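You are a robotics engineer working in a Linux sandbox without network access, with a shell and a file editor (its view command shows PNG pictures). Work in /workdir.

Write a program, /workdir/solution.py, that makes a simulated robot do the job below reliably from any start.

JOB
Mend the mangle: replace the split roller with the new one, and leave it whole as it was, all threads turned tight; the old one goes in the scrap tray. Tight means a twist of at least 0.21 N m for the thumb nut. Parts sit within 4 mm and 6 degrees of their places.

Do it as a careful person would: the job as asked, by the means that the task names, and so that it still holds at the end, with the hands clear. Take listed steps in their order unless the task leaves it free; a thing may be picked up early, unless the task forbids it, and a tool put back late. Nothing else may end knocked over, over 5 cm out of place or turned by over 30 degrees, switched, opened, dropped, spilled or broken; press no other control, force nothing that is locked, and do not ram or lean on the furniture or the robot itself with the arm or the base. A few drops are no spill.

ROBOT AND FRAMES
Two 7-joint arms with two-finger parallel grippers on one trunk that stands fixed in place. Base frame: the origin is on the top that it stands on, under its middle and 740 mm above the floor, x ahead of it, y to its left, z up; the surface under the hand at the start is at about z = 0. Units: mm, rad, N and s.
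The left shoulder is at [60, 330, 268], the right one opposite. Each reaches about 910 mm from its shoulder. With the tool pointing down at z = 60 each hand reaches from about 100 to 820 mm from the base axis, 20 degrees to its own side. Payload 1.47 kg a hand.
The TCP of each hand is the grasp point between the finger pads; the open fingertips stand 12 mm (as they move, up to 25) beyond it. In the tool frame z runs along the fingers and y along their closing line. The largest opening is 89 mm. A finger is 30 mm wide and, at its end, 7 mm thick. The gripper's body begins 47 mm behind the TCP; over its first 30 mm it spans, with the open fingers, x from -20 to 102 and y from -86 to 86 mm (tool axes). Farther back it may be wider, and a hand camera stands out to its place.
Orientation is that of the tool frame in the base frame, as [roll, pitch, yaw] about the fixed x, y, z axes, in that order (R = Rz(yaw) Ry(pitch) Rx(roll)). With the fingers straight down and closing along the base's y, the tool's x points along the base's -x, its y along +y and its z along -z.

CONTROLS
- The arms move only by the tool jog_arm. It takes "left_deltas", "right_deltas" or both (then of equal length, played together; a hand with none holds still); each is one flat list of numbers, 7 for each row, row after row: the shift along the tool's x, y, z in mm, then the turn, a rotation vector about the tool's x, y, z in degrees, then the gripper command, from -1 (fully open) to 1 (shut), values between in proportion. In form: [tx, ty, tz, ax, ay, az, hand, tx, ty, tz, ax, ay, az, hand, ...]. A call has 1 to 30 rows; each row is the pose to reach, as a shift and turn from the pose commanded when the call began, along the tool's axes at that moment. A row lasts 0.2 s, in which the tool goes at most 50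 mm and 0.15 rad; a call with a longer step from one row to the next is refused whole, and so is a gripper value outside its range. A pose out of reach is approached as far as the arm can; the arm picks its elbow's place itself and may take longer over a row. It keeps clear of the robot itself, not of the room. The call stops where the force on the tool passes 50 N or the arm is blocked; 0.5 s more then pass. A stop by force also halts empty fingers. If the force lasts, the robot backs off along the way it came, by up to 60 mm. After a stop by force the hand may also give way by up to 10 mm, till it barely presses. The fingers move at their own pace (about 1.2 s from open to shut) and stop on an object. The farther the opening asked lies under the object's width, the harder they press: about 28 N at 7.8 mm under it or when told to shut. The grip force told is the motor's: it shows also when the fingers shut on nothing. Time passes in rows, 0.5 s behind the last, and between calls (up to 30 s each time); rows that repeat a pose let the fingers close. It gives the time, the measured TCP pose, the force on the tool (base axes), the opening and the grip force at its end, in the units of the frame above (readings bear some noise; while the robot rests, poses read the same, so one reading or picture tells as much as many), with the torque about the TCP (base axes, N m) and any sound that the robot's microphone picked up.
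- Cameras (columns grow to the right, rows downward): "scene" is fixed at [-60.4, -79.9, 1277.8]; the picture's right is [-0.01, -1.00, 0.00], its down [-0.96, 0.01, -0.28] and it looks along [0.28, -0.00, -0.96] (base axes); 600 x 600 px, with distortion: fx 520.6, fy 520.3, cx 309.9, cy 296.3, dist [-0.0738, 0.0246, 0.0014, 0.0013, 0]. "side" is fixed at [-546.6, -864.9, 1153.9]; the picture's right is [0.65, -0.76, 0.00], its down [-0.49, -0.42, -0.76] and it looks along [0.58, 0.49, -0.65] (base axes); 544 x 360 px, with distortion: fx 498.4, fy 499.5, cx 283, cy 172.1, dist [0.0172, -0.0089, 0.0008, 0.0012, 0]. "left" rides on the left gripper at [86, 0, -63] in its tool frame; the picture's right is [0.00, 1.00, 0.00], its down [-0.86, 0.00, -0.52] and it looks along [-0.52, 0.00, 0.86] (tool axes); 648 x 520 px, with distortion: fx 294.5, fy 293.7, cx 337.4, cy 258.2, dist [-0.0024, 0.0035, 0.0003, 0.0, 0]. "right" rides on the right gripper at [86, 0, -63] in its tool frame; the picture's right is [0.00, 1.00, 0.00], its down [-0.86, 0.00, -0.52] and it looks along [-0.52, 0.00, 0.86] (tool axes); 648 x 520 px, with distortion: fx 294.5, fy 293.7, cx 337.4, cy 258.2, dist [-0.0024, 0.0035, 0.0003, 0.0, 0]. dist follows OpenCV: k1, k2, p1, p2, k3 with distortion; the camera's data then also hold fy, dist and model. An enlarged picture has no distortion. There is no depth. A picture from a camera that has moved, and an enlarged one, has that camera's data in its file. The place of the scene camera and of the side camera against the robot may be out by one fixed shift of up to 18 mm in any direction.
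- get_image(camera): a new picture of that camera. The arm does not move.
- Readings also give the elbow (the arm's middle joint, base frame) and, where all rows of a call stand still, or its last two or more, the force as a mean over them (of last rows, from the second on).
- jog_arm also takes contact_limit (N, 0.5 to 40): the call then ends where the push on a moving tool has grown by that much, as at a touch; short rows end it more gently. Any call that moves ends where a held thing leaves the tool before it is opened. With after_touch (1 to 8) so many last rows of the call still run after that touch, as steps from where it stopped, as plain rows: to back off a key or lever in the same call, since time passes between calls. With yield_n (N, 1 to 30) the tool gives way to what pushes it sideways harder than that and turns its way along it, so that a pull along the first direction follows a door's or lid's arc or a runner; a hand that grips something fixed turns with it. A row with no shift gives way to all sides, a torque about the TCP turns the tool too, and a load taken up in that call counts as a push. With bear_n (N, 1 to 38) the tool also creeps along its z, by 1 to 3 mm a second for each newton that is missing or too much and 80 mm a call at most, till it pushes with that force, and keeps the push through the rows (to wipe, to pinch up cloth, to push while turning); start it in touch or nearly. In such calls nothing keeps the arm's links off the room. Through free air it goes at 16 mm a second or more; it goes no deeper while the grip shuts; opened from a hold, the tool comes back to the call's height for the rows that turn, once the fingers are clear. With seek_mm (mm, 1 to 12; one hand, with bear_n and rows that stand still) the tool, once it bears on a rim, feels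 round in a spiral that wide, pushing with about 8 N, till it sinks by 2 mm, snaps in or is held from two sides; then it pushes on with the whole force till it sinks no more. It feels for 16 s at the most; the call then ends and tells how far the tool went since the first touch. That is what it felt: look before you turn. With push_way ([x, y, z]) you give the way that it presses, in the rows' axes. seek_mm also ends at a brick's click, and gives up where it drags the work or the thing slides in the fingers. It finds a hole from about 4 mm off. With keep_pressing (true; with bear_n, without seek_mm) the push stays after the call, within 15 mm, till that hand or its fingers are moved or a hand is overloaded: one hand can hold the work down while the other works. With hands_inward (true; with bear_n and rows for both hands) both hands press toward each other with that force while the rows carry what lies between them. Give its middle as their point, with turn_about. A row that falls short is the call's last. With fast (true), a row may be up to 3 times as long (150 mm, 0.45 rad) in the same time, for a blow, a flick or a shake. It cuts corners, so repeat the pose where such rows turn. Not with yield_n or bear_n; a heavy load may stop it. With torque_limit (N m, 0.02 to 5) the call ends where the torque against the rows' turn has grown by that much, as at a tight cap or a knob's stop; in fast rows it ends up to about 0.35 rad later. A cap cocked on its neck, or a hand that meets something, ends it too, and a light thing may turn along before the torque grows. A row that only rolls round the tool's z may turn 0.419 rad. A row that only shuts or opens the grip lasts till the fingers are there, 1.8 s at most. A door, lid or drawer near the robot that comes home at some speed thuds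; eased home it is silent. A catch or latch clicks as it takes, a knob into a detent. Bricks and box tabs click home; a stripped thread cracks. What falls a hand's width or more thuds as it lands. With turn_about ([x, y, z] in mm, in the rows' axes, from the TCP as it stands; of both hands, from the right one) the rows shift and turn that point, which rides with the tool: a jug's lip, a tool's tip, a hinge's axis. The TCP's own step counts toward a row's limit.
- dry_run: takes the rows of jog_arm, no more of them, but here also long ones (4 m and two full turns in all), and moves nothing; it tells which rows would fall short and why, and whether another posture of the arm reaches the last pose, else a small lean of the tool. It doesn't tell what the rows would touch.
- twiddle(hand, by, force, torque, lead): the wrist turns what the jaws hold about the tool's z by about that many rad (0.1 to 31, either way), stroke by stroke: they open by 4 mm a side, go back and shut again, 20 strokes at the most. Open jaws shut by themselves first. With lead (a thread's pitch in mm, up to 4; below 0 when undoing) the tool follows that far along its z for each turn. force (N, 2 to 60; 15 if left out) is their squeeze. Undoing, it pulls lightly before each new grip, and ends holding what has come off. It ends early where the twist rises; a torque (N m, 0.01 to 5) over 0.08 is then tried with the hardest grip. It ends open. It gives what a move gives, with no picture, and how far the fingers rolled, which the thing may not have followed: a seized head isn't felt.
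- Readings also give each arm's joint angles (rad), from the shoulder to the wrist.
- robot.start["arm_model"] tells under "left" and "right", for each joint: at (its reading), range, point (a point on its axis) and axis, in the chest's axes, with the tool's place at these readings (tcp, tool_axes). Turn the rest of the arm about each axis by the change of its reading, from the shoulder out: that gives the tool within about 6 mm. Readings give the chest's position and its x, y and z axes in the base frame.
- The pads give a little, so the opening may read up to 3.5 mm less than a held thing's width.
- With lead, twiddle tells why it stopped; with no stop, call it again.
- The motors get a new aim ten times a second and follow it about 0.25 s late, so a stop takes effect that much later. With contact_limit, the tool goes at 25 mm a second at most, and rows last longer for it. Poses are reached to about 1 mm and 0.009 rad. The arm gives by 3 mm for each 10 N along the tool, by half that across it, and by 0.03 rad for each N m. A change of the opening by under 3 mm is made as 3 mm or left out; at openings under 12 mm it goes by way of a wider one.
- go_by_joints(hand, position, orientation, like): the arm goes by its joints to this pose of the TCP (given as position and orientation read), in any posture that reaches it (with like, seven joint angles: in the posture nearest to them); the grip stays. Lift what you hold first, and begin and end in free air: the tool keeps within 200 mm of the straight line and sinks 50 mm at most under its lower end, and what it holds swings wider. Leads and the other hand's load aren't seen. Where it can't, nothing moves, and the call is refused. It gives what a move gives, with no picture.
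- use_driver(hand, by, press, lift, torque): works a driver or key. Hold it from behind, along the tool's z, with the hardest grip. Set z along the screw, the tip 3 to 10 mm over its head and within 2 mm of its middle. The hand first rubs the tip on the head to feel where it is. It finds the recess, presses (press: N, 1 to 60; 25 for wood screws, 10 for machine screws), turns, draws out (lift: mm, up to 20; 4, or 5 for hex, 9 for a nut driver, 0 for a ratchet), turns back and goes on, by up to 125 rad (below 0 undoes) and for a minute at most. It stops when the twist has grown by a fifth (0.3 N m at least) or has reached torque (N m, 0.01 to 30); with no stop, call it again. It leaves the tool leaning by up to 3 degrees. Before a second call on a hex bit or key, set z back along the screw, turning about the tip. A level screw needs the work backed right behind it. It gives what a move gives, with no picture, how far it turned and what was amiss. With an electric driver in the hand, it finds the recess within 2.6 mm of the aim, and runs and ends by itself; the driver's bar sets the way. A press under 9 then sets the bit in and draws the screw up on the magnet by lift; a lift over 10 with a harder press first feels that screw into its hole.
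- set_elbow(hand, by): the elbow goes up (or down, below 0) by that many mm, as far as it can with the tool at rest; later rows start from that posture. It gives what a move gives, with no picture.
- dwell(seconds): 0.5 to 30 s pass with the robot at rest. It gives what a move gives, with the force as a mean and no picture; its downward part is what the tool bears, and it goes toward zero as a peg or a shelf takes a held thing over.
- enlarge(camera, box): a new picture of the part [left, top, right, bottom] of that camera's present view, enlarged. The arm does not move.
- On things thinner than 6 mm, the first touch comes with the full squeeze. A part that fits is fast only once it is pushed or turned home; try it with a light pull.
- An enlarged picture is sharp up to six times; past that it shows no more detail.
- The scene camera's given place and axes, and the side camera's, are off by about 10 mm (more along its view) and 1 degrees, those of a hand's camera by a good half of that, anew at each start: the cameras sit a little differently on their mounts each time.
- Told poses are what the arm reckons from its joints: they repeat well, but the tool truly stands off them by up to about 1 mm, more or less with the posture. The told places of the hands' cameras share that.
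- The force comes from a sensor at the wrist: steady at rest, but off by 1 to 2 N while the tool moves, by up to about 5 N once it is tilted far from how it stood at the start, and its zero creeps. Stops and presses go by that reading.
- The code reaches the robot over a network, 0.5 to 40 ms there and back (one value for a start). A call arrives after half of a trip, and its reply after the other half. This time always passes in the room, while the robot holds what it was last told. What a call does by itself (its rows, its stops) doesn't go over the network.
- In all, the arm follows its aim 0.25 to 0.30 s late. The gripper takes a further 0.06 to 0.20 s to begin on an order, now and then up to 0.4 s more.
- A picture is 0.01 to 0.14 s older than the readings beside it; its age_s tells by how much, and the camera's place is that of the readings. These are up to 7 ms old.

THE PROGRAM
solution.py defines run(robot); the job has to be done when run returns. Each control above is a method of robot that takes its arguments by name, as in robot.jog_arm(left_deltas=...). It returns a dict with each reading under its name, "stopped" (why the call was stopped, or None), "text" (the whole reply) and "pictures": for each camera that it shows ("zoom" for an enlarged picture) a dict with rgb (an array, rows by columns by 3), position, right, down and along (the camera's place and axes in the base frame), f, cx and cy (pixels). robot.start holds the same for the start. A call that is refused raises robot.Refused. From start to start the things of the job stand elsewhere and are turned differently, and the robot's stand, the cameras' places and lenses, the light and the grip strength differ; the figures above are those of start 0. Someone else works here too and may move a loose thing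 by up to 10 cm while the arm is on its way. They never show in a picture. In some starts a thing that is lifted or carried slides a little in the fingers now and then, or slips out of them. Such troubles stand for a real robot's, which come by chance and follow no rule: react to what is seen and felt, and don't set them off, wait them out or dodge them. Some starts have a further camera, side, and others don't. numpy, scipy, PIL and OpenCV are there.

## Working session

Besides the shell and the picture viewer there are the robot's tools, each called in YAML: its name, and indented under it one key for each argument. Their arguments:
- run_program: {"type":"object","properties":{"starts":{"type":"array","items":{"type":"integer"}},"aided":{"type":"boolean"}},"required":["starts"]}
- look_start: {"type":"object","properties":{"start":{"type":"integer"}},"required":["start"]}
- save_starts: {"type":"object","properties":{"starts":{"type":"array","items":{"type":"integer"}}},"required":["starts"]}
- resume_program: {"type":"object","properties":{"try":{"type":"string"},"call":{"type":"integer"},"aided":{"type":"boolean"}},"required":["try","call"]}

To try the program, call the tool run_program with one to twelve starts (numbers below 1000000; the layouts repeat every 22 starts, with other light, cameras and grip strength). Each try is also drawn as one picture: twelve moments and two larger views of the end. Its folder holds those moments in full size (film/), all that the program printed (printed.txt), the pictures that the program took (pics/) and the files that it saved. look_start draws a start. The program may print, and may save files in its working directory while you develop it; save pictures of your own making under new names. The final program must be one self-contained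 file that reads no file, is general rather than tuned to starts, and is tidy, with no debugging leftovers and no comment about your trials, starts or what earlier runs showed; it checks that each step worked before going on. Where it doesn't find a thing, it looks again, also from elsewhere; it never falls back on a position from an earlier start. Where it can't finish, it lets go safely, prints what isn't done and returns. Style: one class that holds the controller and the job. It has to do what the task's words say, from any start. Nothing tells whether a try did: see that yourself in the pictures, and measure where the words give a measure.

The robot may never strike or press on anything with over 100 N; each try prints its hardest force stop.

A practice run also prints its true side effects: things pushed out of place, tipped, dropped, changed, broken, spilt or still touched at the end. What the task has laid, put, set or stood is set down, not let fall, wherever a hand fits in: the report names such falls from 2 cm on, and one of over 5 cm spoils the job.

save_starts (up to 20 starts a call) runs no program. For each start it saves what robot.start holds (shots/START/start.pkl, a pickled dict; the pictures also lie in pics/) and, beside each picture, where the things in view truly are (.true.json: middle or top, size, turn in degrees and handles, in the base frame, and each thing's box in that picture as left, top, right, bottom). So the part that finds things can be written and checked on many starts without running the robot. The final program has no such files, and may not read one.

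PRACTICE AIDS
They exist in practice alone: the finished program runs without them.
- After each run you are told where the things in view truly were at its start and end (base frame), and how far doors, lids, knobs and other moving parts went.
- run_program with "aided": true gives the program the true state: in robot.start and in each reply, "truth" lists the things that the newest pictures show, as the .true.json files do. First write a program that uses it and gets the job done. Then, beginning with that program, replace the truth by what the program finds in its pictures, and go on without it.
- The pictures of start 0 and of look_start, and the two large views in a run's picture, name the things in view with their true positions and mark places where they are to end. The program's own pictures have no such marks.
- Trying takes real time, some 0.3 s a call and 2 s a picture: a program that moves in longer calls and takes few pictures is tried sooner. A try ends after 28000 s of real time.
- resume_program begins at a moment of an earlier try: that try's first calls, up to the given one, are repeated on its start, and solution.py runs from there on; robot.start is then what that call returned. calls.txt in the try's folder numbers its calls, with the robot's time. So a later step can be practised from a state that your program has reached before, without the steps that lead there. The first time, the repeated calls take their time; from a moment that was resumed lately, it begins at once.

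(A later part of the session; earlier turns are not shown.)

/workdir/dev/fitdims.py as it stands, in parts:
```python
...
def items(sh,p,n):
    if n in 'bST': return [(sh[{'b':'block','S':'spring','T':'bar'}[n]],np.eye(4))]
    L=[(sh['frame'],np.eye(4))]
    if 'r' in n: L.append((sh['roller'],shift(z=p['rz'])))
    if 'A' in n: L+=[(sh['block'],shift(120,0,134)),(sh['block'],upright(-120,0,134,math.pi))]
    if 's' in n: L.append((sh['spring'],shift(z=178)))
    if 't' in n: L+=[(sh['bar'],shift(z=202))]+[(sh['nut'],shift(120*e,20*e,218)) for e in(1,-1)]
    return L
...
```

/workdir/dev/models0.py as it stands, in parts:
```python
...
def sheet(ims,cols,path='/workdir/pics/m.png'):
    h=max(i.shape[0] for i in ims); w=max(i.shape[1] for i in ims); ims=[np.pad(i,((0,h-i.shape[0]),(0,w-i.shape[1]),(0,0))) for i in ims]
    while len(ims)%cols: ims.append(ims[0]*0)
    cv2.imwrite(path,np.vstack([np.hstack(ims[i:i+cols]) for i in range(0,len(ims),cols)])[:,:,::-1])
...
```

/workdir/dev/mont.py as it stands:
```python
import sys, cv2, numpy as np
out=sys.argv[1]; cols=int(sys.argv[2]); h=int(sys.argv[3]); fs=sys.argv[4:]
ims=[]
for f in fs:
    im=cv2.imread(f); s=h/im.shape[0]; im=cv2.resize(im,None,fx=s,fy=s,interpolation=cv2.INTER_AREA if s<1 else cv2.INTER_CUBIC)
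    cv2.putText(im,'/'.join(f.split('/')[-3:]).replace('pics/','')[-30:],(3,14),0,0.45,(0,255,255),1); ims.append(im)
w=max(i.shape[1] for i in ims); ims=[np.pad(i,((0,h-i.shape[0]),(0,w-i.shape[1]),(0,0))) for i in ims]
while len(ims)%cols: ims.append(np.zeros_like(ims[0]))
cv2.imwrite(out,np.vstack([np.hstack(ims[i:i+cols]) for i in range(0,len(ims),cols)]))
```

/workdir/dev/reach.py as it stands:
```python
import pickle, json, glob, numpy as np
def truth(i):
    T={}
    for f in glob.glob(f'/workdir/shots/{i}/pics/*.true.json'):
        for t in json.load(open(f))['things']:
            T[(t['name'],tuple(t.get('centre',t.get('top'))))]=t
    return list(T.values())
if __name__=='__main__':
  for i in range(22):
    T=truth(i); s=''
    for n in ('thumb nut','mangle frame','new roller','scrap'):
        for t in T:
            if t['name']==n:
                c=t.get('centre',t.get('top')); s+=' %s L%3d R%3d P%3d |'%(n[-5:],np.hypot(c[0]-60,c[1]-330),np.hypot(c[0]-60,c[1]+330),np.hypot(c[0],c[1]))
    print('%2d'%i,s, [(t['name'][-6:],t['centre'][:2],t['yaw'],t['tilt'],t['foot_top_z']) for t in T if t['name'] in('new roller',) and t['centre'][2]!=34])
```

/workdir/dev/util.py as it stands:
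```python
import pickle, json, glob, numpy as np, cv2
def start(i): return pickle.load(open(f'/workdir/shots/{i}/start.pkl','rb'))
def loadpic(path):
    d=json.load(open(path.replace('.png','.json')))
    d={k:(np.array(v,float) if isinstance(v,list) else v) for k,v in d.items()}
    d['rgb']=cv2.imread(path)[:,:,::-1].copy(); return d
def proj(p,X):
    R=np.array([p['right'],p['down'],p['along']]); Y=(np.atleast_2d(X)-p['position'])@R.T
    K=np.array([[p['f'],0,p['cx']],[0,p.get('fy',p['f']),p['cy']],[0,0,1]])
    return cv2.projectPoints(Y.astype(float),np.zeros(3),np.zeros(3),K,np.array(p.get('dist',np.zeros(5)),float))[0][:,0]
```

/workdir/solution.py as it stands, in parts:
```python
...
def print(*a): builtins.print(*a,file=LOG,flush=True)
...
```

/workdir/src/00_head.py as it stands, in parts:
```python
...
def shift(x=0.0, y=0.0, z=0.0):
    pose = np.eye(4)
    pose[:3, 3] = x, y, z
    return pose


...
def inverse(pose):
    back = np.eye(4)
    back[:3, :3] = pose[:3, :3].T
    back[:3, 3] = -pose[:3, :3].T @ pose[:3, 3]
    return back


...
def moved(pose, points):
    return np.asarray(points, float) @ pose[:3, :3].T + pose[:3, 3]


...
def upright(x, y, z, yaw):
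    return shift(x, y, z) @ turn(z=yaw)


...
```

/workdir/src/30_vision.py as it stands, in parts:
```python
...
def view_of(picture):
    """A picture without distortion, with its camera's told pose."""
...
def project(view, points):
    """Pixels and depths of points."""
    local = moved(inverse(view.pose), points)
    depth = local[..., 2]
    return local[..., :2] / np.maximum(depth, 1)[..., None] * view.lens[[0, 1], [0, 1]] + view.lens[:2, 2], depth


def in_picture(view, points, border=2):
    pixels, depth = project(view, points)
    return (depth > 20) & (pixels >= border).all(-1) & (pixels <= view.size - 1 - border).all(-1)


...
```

View /workdir/pics/m.png

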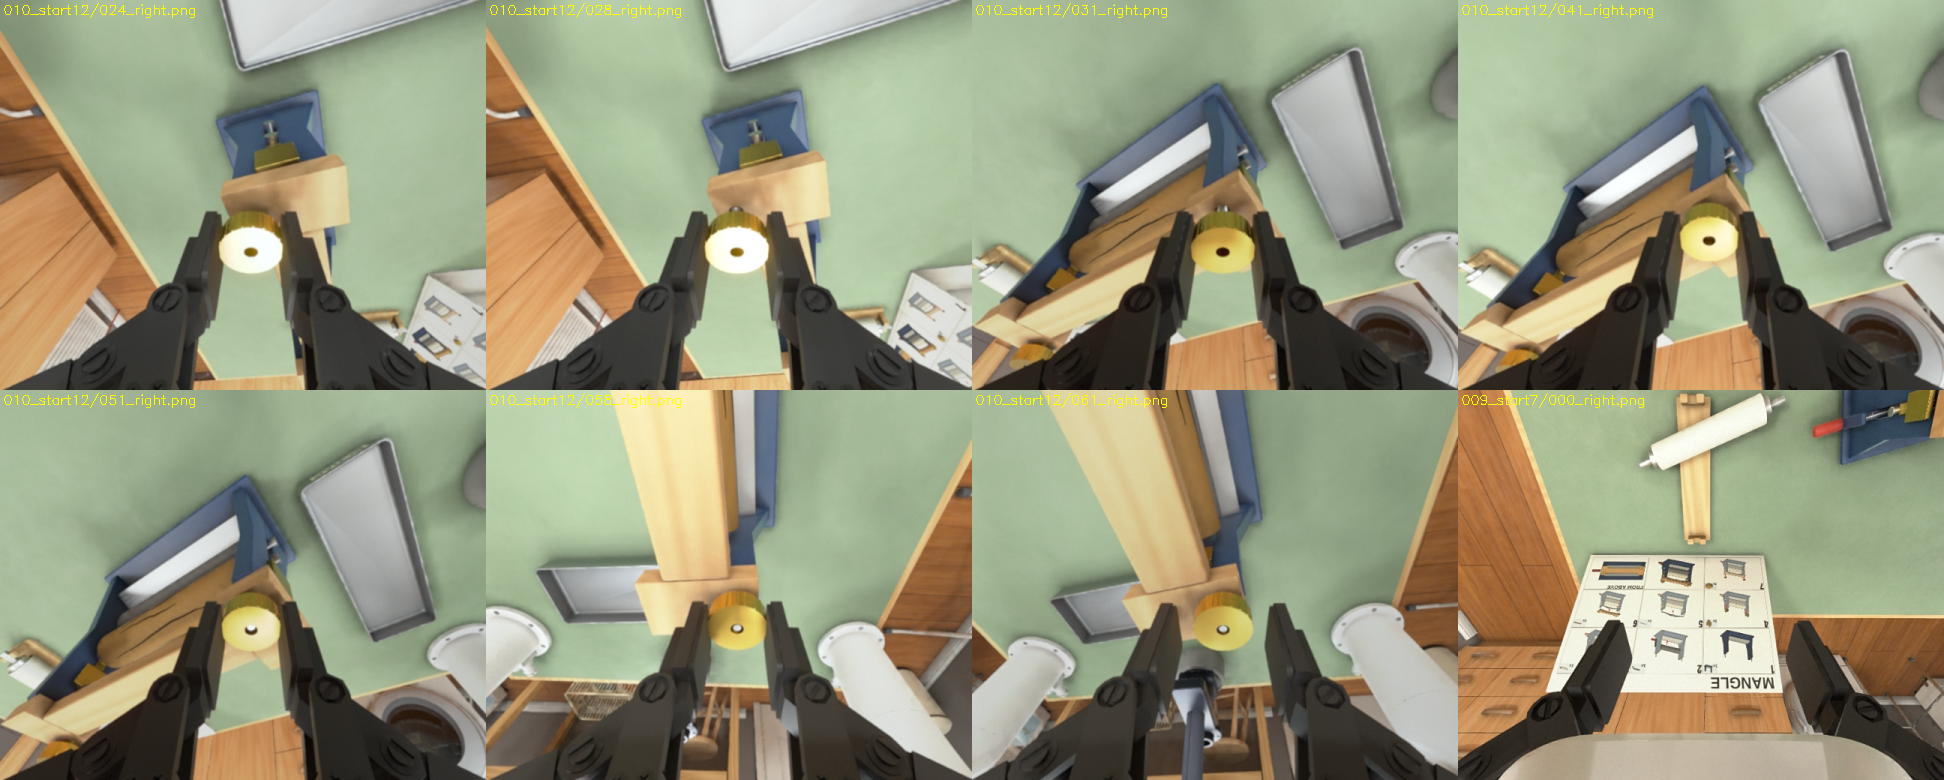

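```bash
cd /workdir; python3 - <<'E'
exec(open('/workdir/dev/models0.py').read())
ims=[]
def crop(i,cam,p,r,S=480):
    v=view_of(start(i)['pictures'][cam]); c,d=project(v,np.array([p],float)); c=c[0]; h=r*v.lens[0,0]/d[0]
    M=np.array([[S/2/h,0,S/2-c[0]*S/2/h],[0,S/2/h,S/2-c[1]*S/2/h]]); ims.append(cv2.warpAffine(v.rgb,M,(S,S),flags=cv2.INTER_CUBIC))
crop(7,'right',(400,-500,10),70); crop(7,'right',(220,-500,10),110); crop(18,'right',(260,-500,10),170); crop(6,'scene',(850,50,10),190)
crop(0,'right',(400,-400,10),70); crop(1,'right',(350,-250,10),170);crop(16,'side',(850,300,100),350);crop(0,'left',(560,-300,100),200)
sheet(ims,4)
E
```

```text
(no output)
```

View /workdir/pics/m.png

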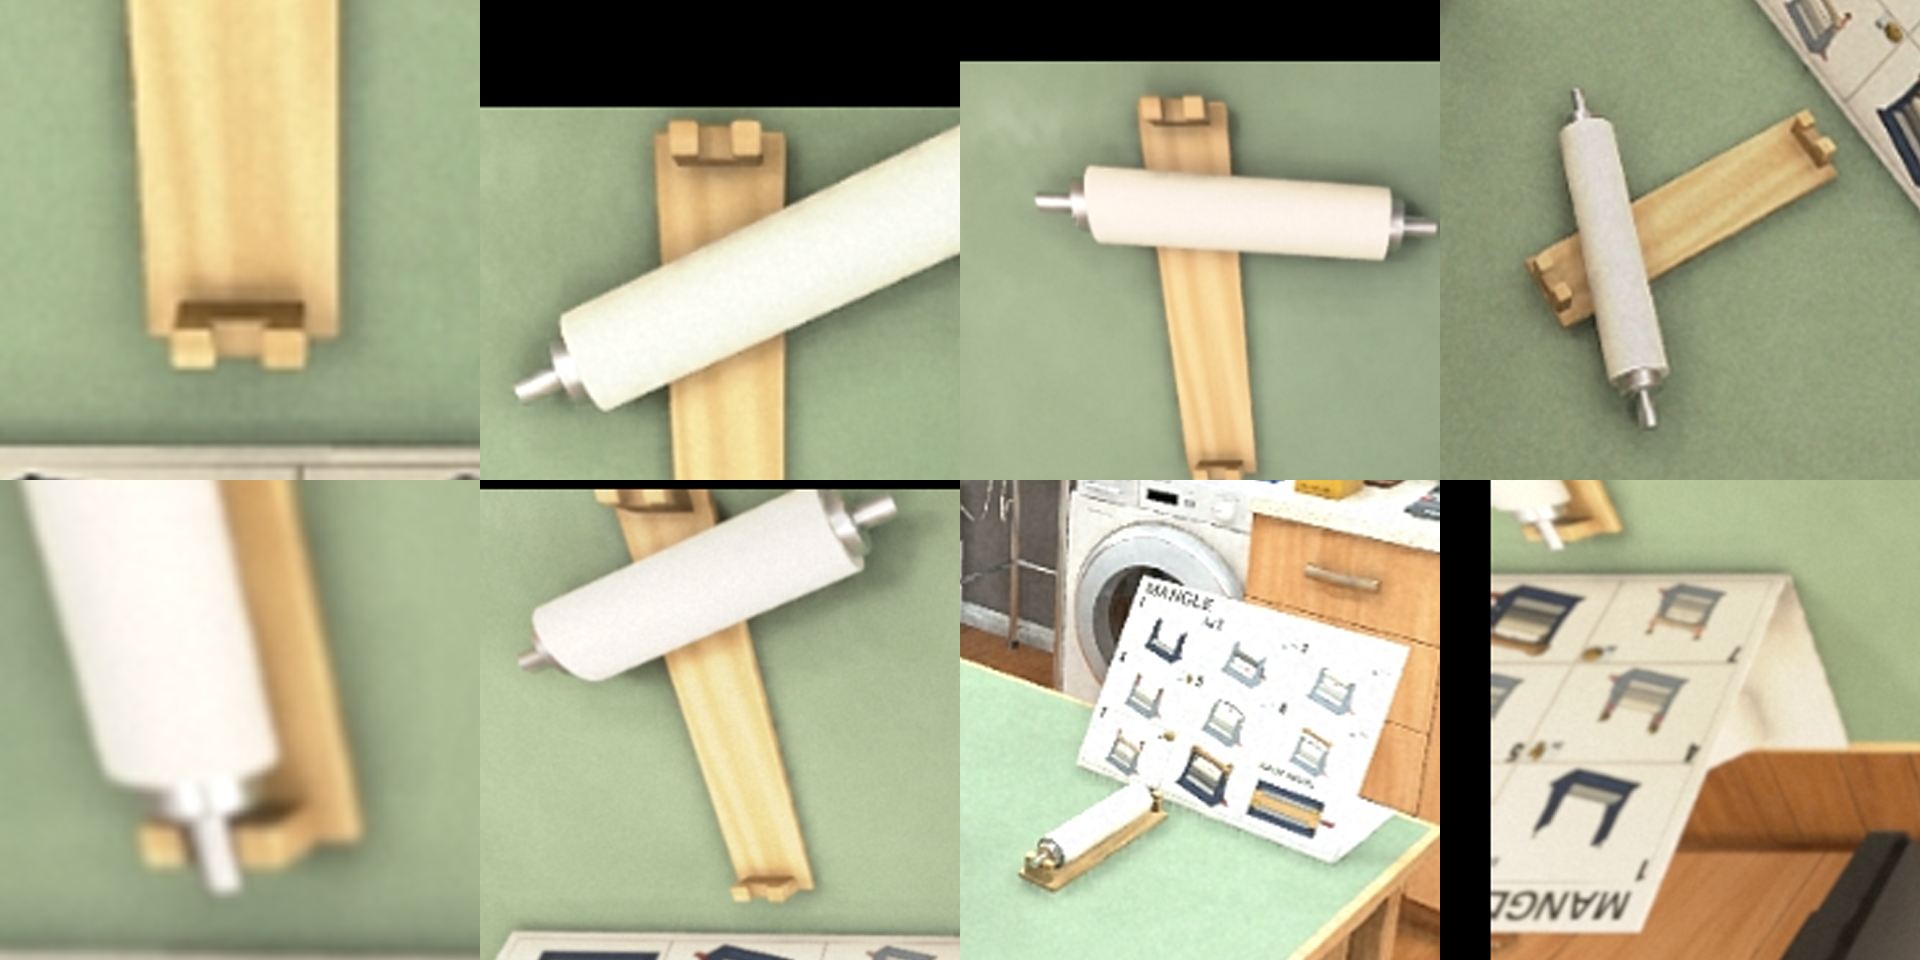

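```bash
cd /workdir; python3 - <<'E'
import sys; sys.path.insert(0,'dev')
from util import *
s=start(0)
import json
print(json.dumps(s['arm_model'])[:2500])
E
cat > src/40_arms.py <<'E'
# ----------------------------------------------------------------------------------------------- arms

def cross_matrix(v):
    return np.array([[0, -v[2], v[1]], [v[2], 0, -v[0]], [-v[1], v[0], 0]])


def link_poses(arm, angles):
    """For rows of joint angles: how each of the seven links has moved from where it is with all joints at zero."""
    angles = np.asarray(angles, float)[..., None, None]
    links = np.eye(4) + np.sin(angles) * arm.twists + (1 - np.cos(angles)) * (arm.twists @ arm.twists)
    for joint in range(1, 7):
        links[..., joint, :, :] = links[..., joint - 1, :, :] @ links[..., joint, :, :]
    return links


def twists_of(points, axes):
    twists = np.zeros((7, 4, 4))
    for twist, point, axis in zip(twists, points, axes):
        twist[:3, :3] = cross_matrix(axis)
        twist[:3, 3] = np.cross(point, axis)
    return twists


def arm_of(model, chest):
    """The robot's own arm model, turned back to where all joints stand at zero."""
    points, axes = moved(chest, model["point"]), np.array(model["axis"], float) @ chest[:3, :3].T
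    axes /= np.linalg.norm(axes, axis=1)[:, None]
    tool = shift(*model["tcp"])
    tool[:3, :3] = Rotation.from_matrix(np.array(model["tool_axes"]).T).as_matrix()
    links = link_poses(Record(twists=twists_of(points, axes)), -np.array(model["at"]))
    points = np.array([moved(link, point) for link, point in zip(links, points)])
    axes = np.einsum("nij,nj->ni", links[:, :3, :3], axes)
    return Record(points=points, axes=axes, twists=twists_of(points, axes), tool=links[6] @ chest @ tool,
                  limits=np.array(model["range"], float).T, home=np.array(model["at"], float), shoulder=points[1])
E
cat > dev/t3.py <<'E'
exec(open('/workdir/dev/models0.py').read()); exec(open('/workdir/src/40_arms.py').read())
# link, a, b, radius (relative to shoulder, zero config)
L=[(0,(0,0,-110),(0,0,0),50),(0,(0,0,0),(0,-25,0),52),
   (1,(0,0,0),(0,62,0),52),(1,(0,62,0),(0,55,90),45),(1,(0,55,90),(0,0,150),45),(1,(0,0,150),(0,0,210),46),
   (2,(0,0,210),(52,0,293),48),(2,(52,-20,293),(52,20,293),48),
   (3,(52,20,293),(52,58,293),48),(3,(52,55,293),(-25,35,400),42),(3,(-25,35,400),(-25,0,480),42),
   (4,(-25,0,480),(-25,0,520),42),(4,(-25,0,520),(-25,50,580),38),(4,(-25,55,580),(-25,55,635),38),
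   (5,(-25,-15,635),(-25,30,635),42),(5,(-25,0,635),(-101,0,635),42),(5,(-101,0,620),(-101,0,720),44)]
ims=[]
for i,cam in [(int(a[:-1]),{'c':'scene','s':'side'}[a[-1]]) for a in sys.argv[1:]]:
    s=start(i); v=view_of(s['pictures'][cam]); S=1.1*600/v.size[0]
    im=cv2.resize(v.rgb,None,fx=S,fy=S,interpolation=cv2.INTER_CUBIC)
    for h in HANDS:
        a=arm_of(s['arm_model'][h],shift(0,0,268)); K=link_poses(a,s[h+'_joint angles'])
        if not ims: print(h,a.points-a.shoulder,a.axes,a.tool,(K[6]@a.tool)[:3,3],s[h+'_position'])
        for j,p,q,r in L:
            P=moved(K[j],np.array([p,q])+a.shoulder); px,d=project(v,P)
            col=[(255,0,0),(0,160,0),(0,0,255),(255,0,255),(0,200,200),(255,128,0)][j]
            for c,e in zip(px,d): cv2.circle(im,tuple(int(x) for x in c*S),int(r*v.lens[0,0]/e*S),col,1,cv2.LINE_AA)
    ims.append(im)
sheet(ims,3)
E
python3 dev/t3.py 0c 7c 2c 5c 13c 17c
```

```text
{"left": {"at": [1.10078, -0.26843, -0.39479, 1.62857, -0.10367, 1.75894, -2.44346], "range": [[-3.05433, 3.05433], [-2.02458, 2.05949], [-3.05433, 3.05433], [-0.05236, 3.15905], [-3.05433, 3.05433], [-1.65806, 3.10669], [-3.05433, 3.05433]], "point": [[60.0, 330.0, 0.0], [60.0, 330.0, 0.0], [24.8, 399.3, 282.5], [64.0, 366.8, 295.4], [315.5, 165.9, 435.8], [315.5, 165.9, 435.8], [373.8, 116.8, 338.9]], "axis": [[0.0, 0.0, -1.0], [0.8916, 0.4529, 0.0], [0.1201, -0.2365, -0.9642], [0.655, 0.7487, -0.1021], [-0.7517, 0.6319, -0.1888], [0.6435, 0.7654, -0.0005], [-0.0011, 0.0016, 1.0]], "slides": [false, false, false, false, false, false, false], "tcp": [373.9, 116.6, 189.1], "tool_axes": [[-1.0, 0.001, -0.0011], [0.001, 1.0, -0.0016], [0.0011, -0.0016, -1.0]]}, "right": {"at": [1.1493, -0.4009, -0.43337, 1.73852, -0.16808, 1.76802, -2.42897], "range": [[-3.05433,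 3.05433], [-2.02458, 2.05949], [-3.05433, 3.05433], [-0.05236, 3.15905], [-3.05433, 3.05433], [-1.65806, 3.10669], [-3.05433, 3.05433]], "point": [[60.0, -330.0, 0.0], [60.0, -330.0, 0.0], [13.2, -434.3, 269.8], [51.3, -403.3, 288.4], [302.4, -203.1, 430.3], [302.4, -203.1, 430.3], [359.9, -153.4, 333.3]], "axis": [[0.0, 0.0, 1.0], [-0.9125, 0.4091, 0.0], [-0.1597, -0.3561, 0.9207], [-0.6699, 0.7241, 0.1639], [0.7415, 0.6418, 0.1955], [-0.6544, 0.7562, -0.0003], [-0.0001, -0.0005, -1.0]], "slides": [false, false, false, false, false, false, false], "tcp": [359.9, -153.5, 183.5], "tool_axes": [[-1.0, -0.0007, 0.0001], [-0.0007, 1.0, -0.0005], [-0.0001, -0.0005, -1.0]]}}
left [[   0.      0.      0.  ]
 [   0.      0.      0.  ]
 [  -0.02    0.    293.  ]
 [  52.51    0.03  293.04]
 [ -25.06    0.04  635.55]
 [ -25.06    0.04  635.55]
 [-101.12    0.02  732.58]] [[ 0.  0. -1.]
 [ 0.  1.  0.]
 [ 0. -0. -1.]
 [-0.  1. -0.]
 [ 0. -0. -1.]
 [-0.  1. -0.]
 [ 0. -0. -1.]] [[  -1.      0.     -0.    -41.2 ]
 [  -0.     -1.      0.    330.  ]
 [  -0.      0.      1.   1150.38]
 [   0.      0.      0.      1.  ]] [373.54 116.23 457.55] [374.1, 116.4, 457.1]
right [[   0.      0.      0.  ]
 [   0.      0.      0.  ]
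 [   0.03    0.04  293.02]
 [  52.56    0.01  293.02]
 [ -24.96    0.02  635.45]
 [ -24.96    0.02  635.45]
 [-101.01    0.02  732.42]] [[ 0.  0.  1.]
 [-0.  1. -0.]
 [-0.  0.  1.]
 [ 0.  1. -0.]
 [ 0.  0.  1.]
 [ 0.  1. -0.]
 [-0.  0.  1.]] [[  -1.     -0.     -0.    -41.  ]
 [   0.     -1.      0.   -329.95]
 [  -0.      0.      1.   1150.22]
 [   0.      0.      0.      1.  ]] [ 360.09 -153.76  451.76] [359.9, -153.7, 451.4]
```

View /workdir/pics/m.png

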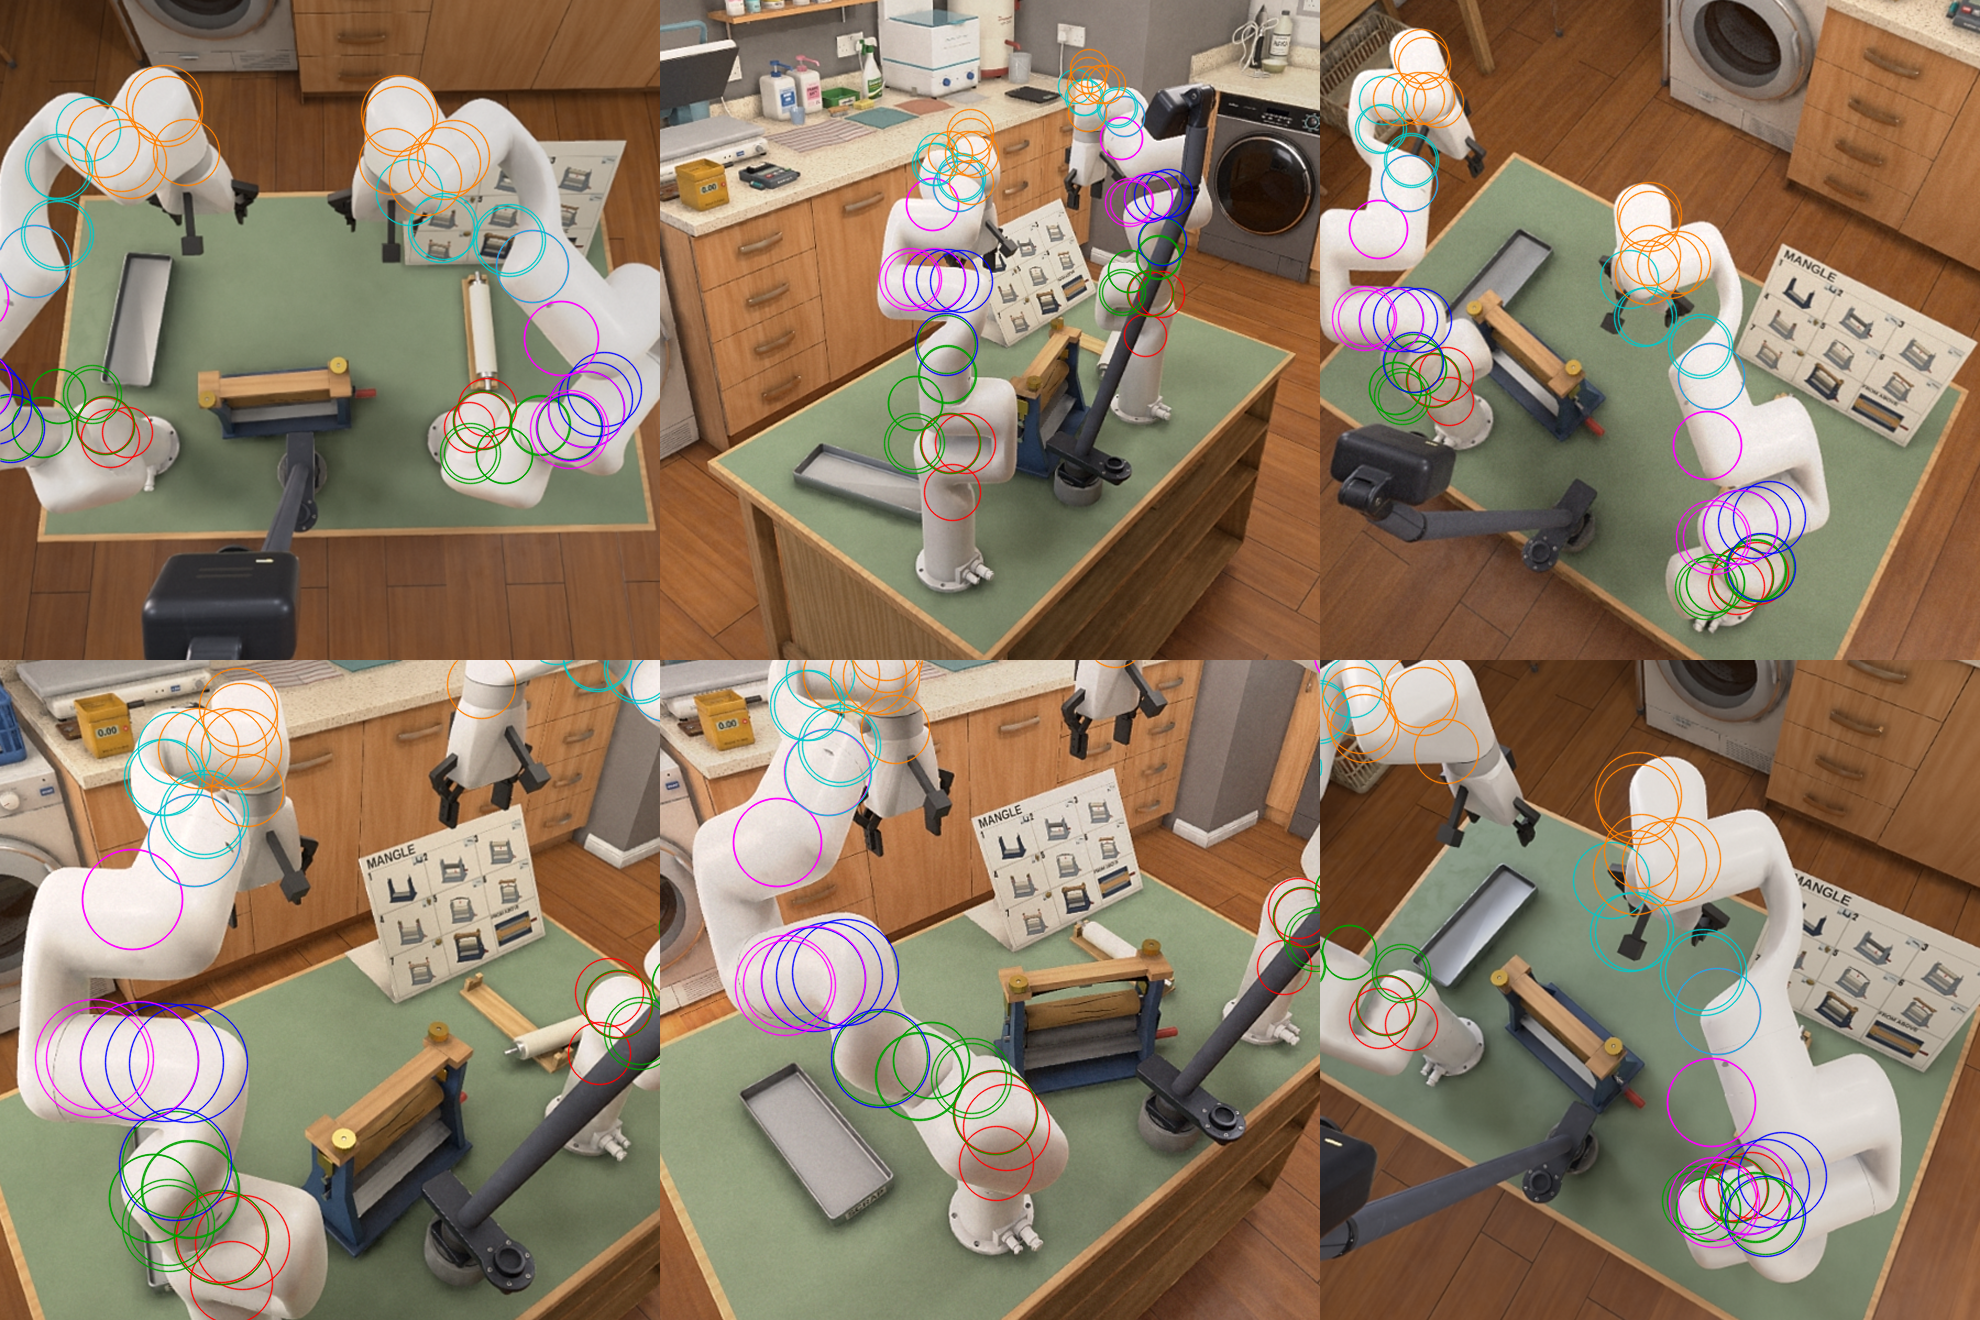

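```bash
cd /workdir; python3 - <<'E'
s=open('dev/t3.py').read()
a=s.index('L=[');b=s.index('ims=[]')
s=s[:a]+'''L=[(0,(0,0,-90),(0,0,0),52),
   (1,(0,0,0),(0,80,0),52),(1,(0,85,0),(0,85,125),46),(1,(0,80,125),(0,0,125),46),(1,(0,0,125),(0,0,225),46),
   (2,(0,0,225),(52,0,293),48),(2,(52,10,293),(52,-80,293),50),
   (3,(52,-90,293),(-25,-90,400),42),(3,(-25,-85,400),(-25,0,400),46),(3,(-25,0,400),(-25,0,500),45),
   (4,(-25,0,500),(-25,-65,570),38),(4,(-25,-65,570),(-25,-65,635),38),
   (5,(-25,-60,635),(-25,15,635),42),(5,(-25,0,635),(-101,0,635),42),(5,(-101,0,625),(-101,0,720),42)]
'''+s[b:]
s=s.replace("np.array([p,q])+a.shoulder","np.array([p,q])*[1,a.axes[0,2],1]+a.shoulder").replace("if not ims:","if 0:")
open('dev/t3.py','w').write(s)
E
python3 dev/t3.py 0c 7c 2c 5c 13c 17c
```

```text
(no output)
```

View /workdir/pics/m.png

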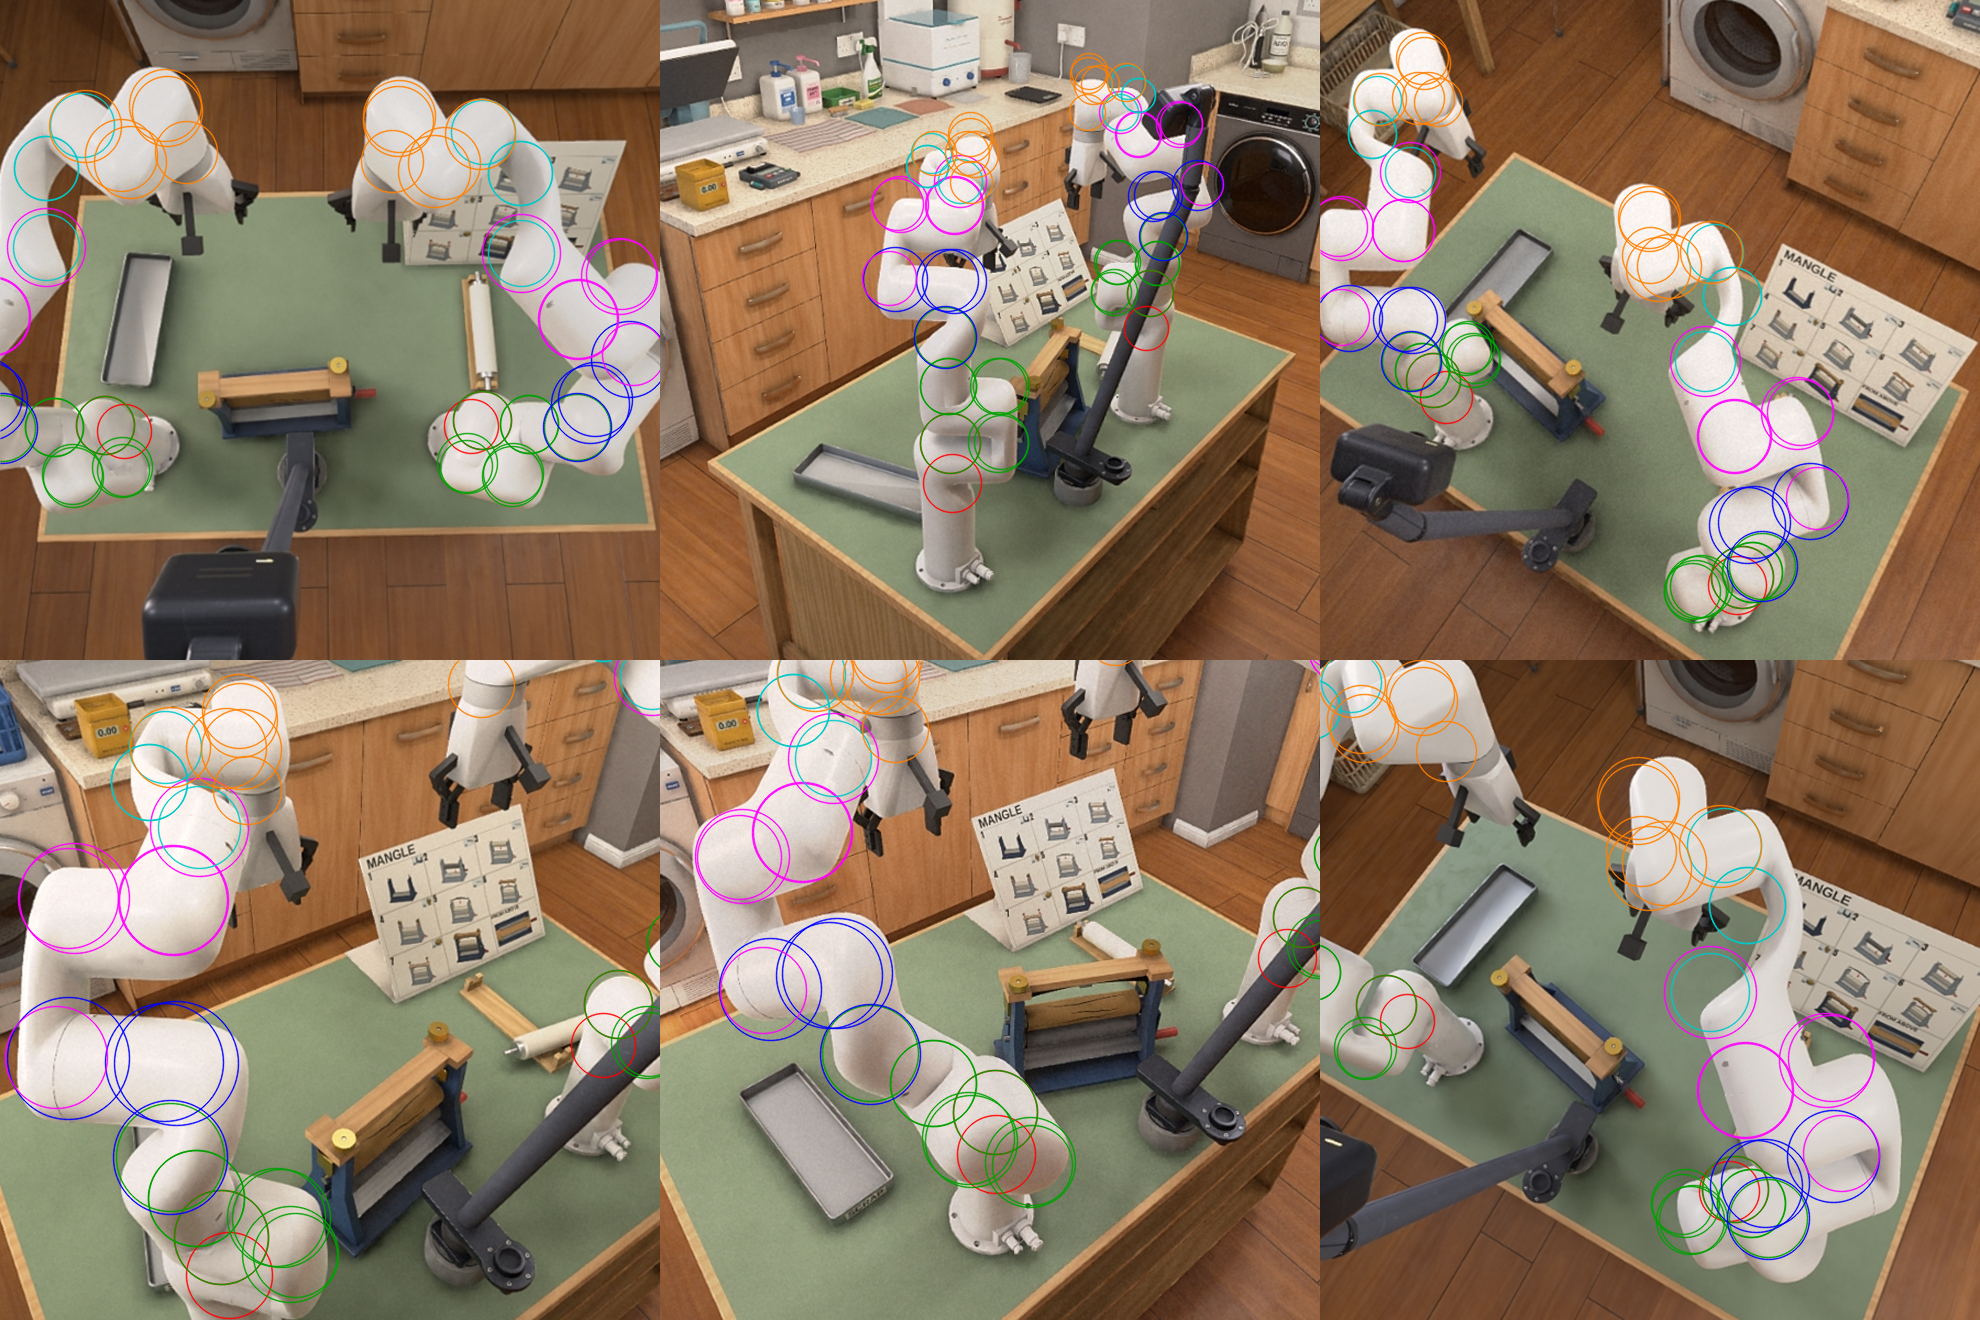

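```bash
cd /workdir; cat > dev/t4.py <<'E'
exec(open('/workdir/dev/models0.py').read())
import glob
def classes(rgb):
    logs=np.log(cv2.GaussianBlur(rgb.astype(np.float32),(0,0),1.0)+6)
    red,blue,light=logs[...,0]-logs[...,1],logs[...,2]-logs[...,1],logs[...,1]
    green=(red<-0.02)&(blue<-0.06)&(light>4)
    table=np.array([np.median(c[green]) for c in (red,blue,light)])
    return red-table[0],blue-table[1],light-table[2],table
if __name__=='__main__':
  import matplotlib
E
python3 - <<'E'
exec(open('/workdir/dev/t4.py').read().split("if __name__")[0])
from reach import truth
S={}
for i in range(24):
    s=start(i); T=truth(i)
    for h in HANDS:
        v=view_of(s['pictures'][h]); r,b,l,t=classes(v.rgb)
        S.setdefault('table0',[]).append(t)
        for th in T:
            c=th.get('centre',th.get('top')); P=upright(*c,th['yaw']*DEG)
            L={'new roller':[('white',(x,0,0)) for x in(-50,0,50)],'scrap':[('tray',(0,y,10)) for y in(-100,0,100)],'top bar':[('wood',(x,0,0)) for x in(-50,0,50)],'mangle frame':[('blue',(x,y,-107)) for x in(-80,0,80) for y in (-60,60)]+[('blue',(x,y,-60)) for x in(-120,120) for y in (-35,35)],'thumb nut':[('brass',(0,0,0))]}.get(th['name'],[])
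            for n,p in L:
                X=moved(P,np.array([p]))
                if n=='blue' and (moved(inverse(P),v.pose[:3,3])[1]*p[1]<0): continue
                if in_picture(v,X,5)[0]:
                    x,y=project(v,X)[0][0].astype(int); S.setdefault(n,[]).append((r[y,x],b[y,x],l[y,x]))
        for x in range(300,600,60):
            for y in (-100,0,100,200):
                X=np.array([[x+80,y,0.]])
                if i%22 not in(6,10,12,16) and in_picture(v,X,5)[0]:
                    a,c=project(v,X)[0][0].astype(int); S.setdefault('table',[]).append((r[c,a],b[c,a],l[c,a]))
for n,v in S.items(): print(n,len(v)); print(np.percentile(v,[2,10,50,90,98],axis=0).T)
E
```

```text
table0 48
[[nan nan nan nan nan]
 [nan nan nan nan nan]
 [nan nan nan nan nan]]
blue 204
[[nan nan nan nan nan]
 [nan nan nan nan nan]
 [nan nan nan nan nan]]
tray 72
[[nan nan nan nan nan]
 [nan nan nan nan nan]
 [nan nan nan nan nan]]
table 771
[[nan nan nan nan nan]
 [nan nan nan nan nan]
 [nan nan nan nan nan]]
white 110
[[nan nan nan nan nan]
 [nan nan nan nan nan]
 [nan nan nan nan nan]]
wood 50
[[ 0.12  0.15  0.19  0.33  0.35]
 [-0.16 -0.15 -0.1   0.01  0.02]
 [-0.07 -0.    0.11  0.18  0.24]]
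brass 36
[[ 0.09  0.12  0.19  0.34  0.42]
 [-0.82 -0.56 -0.2   0.1   0.14]
 [-0.49 -0.4   0.11  0.3   0.51]]
numpy/_core/fromnumeric.py:3860: RuntimeWarning: Mean of empty slice.
  return _methods._mean(a, axis=axis, dtype=dtype,
numpy/_core/_methods.py:144: RuntimeWarning: invalid value encountered in divide
  ret = ret.dtype.type(ret / rcount)
```

```bash
cd /workdir; python3 dev/mont.py pics/m.png 8 195 $(for i in $(seq 0 23); do ls shots/$i/pics/*left.png shots/$i/pics/*right.png; done)
```

```text
(no output)
```

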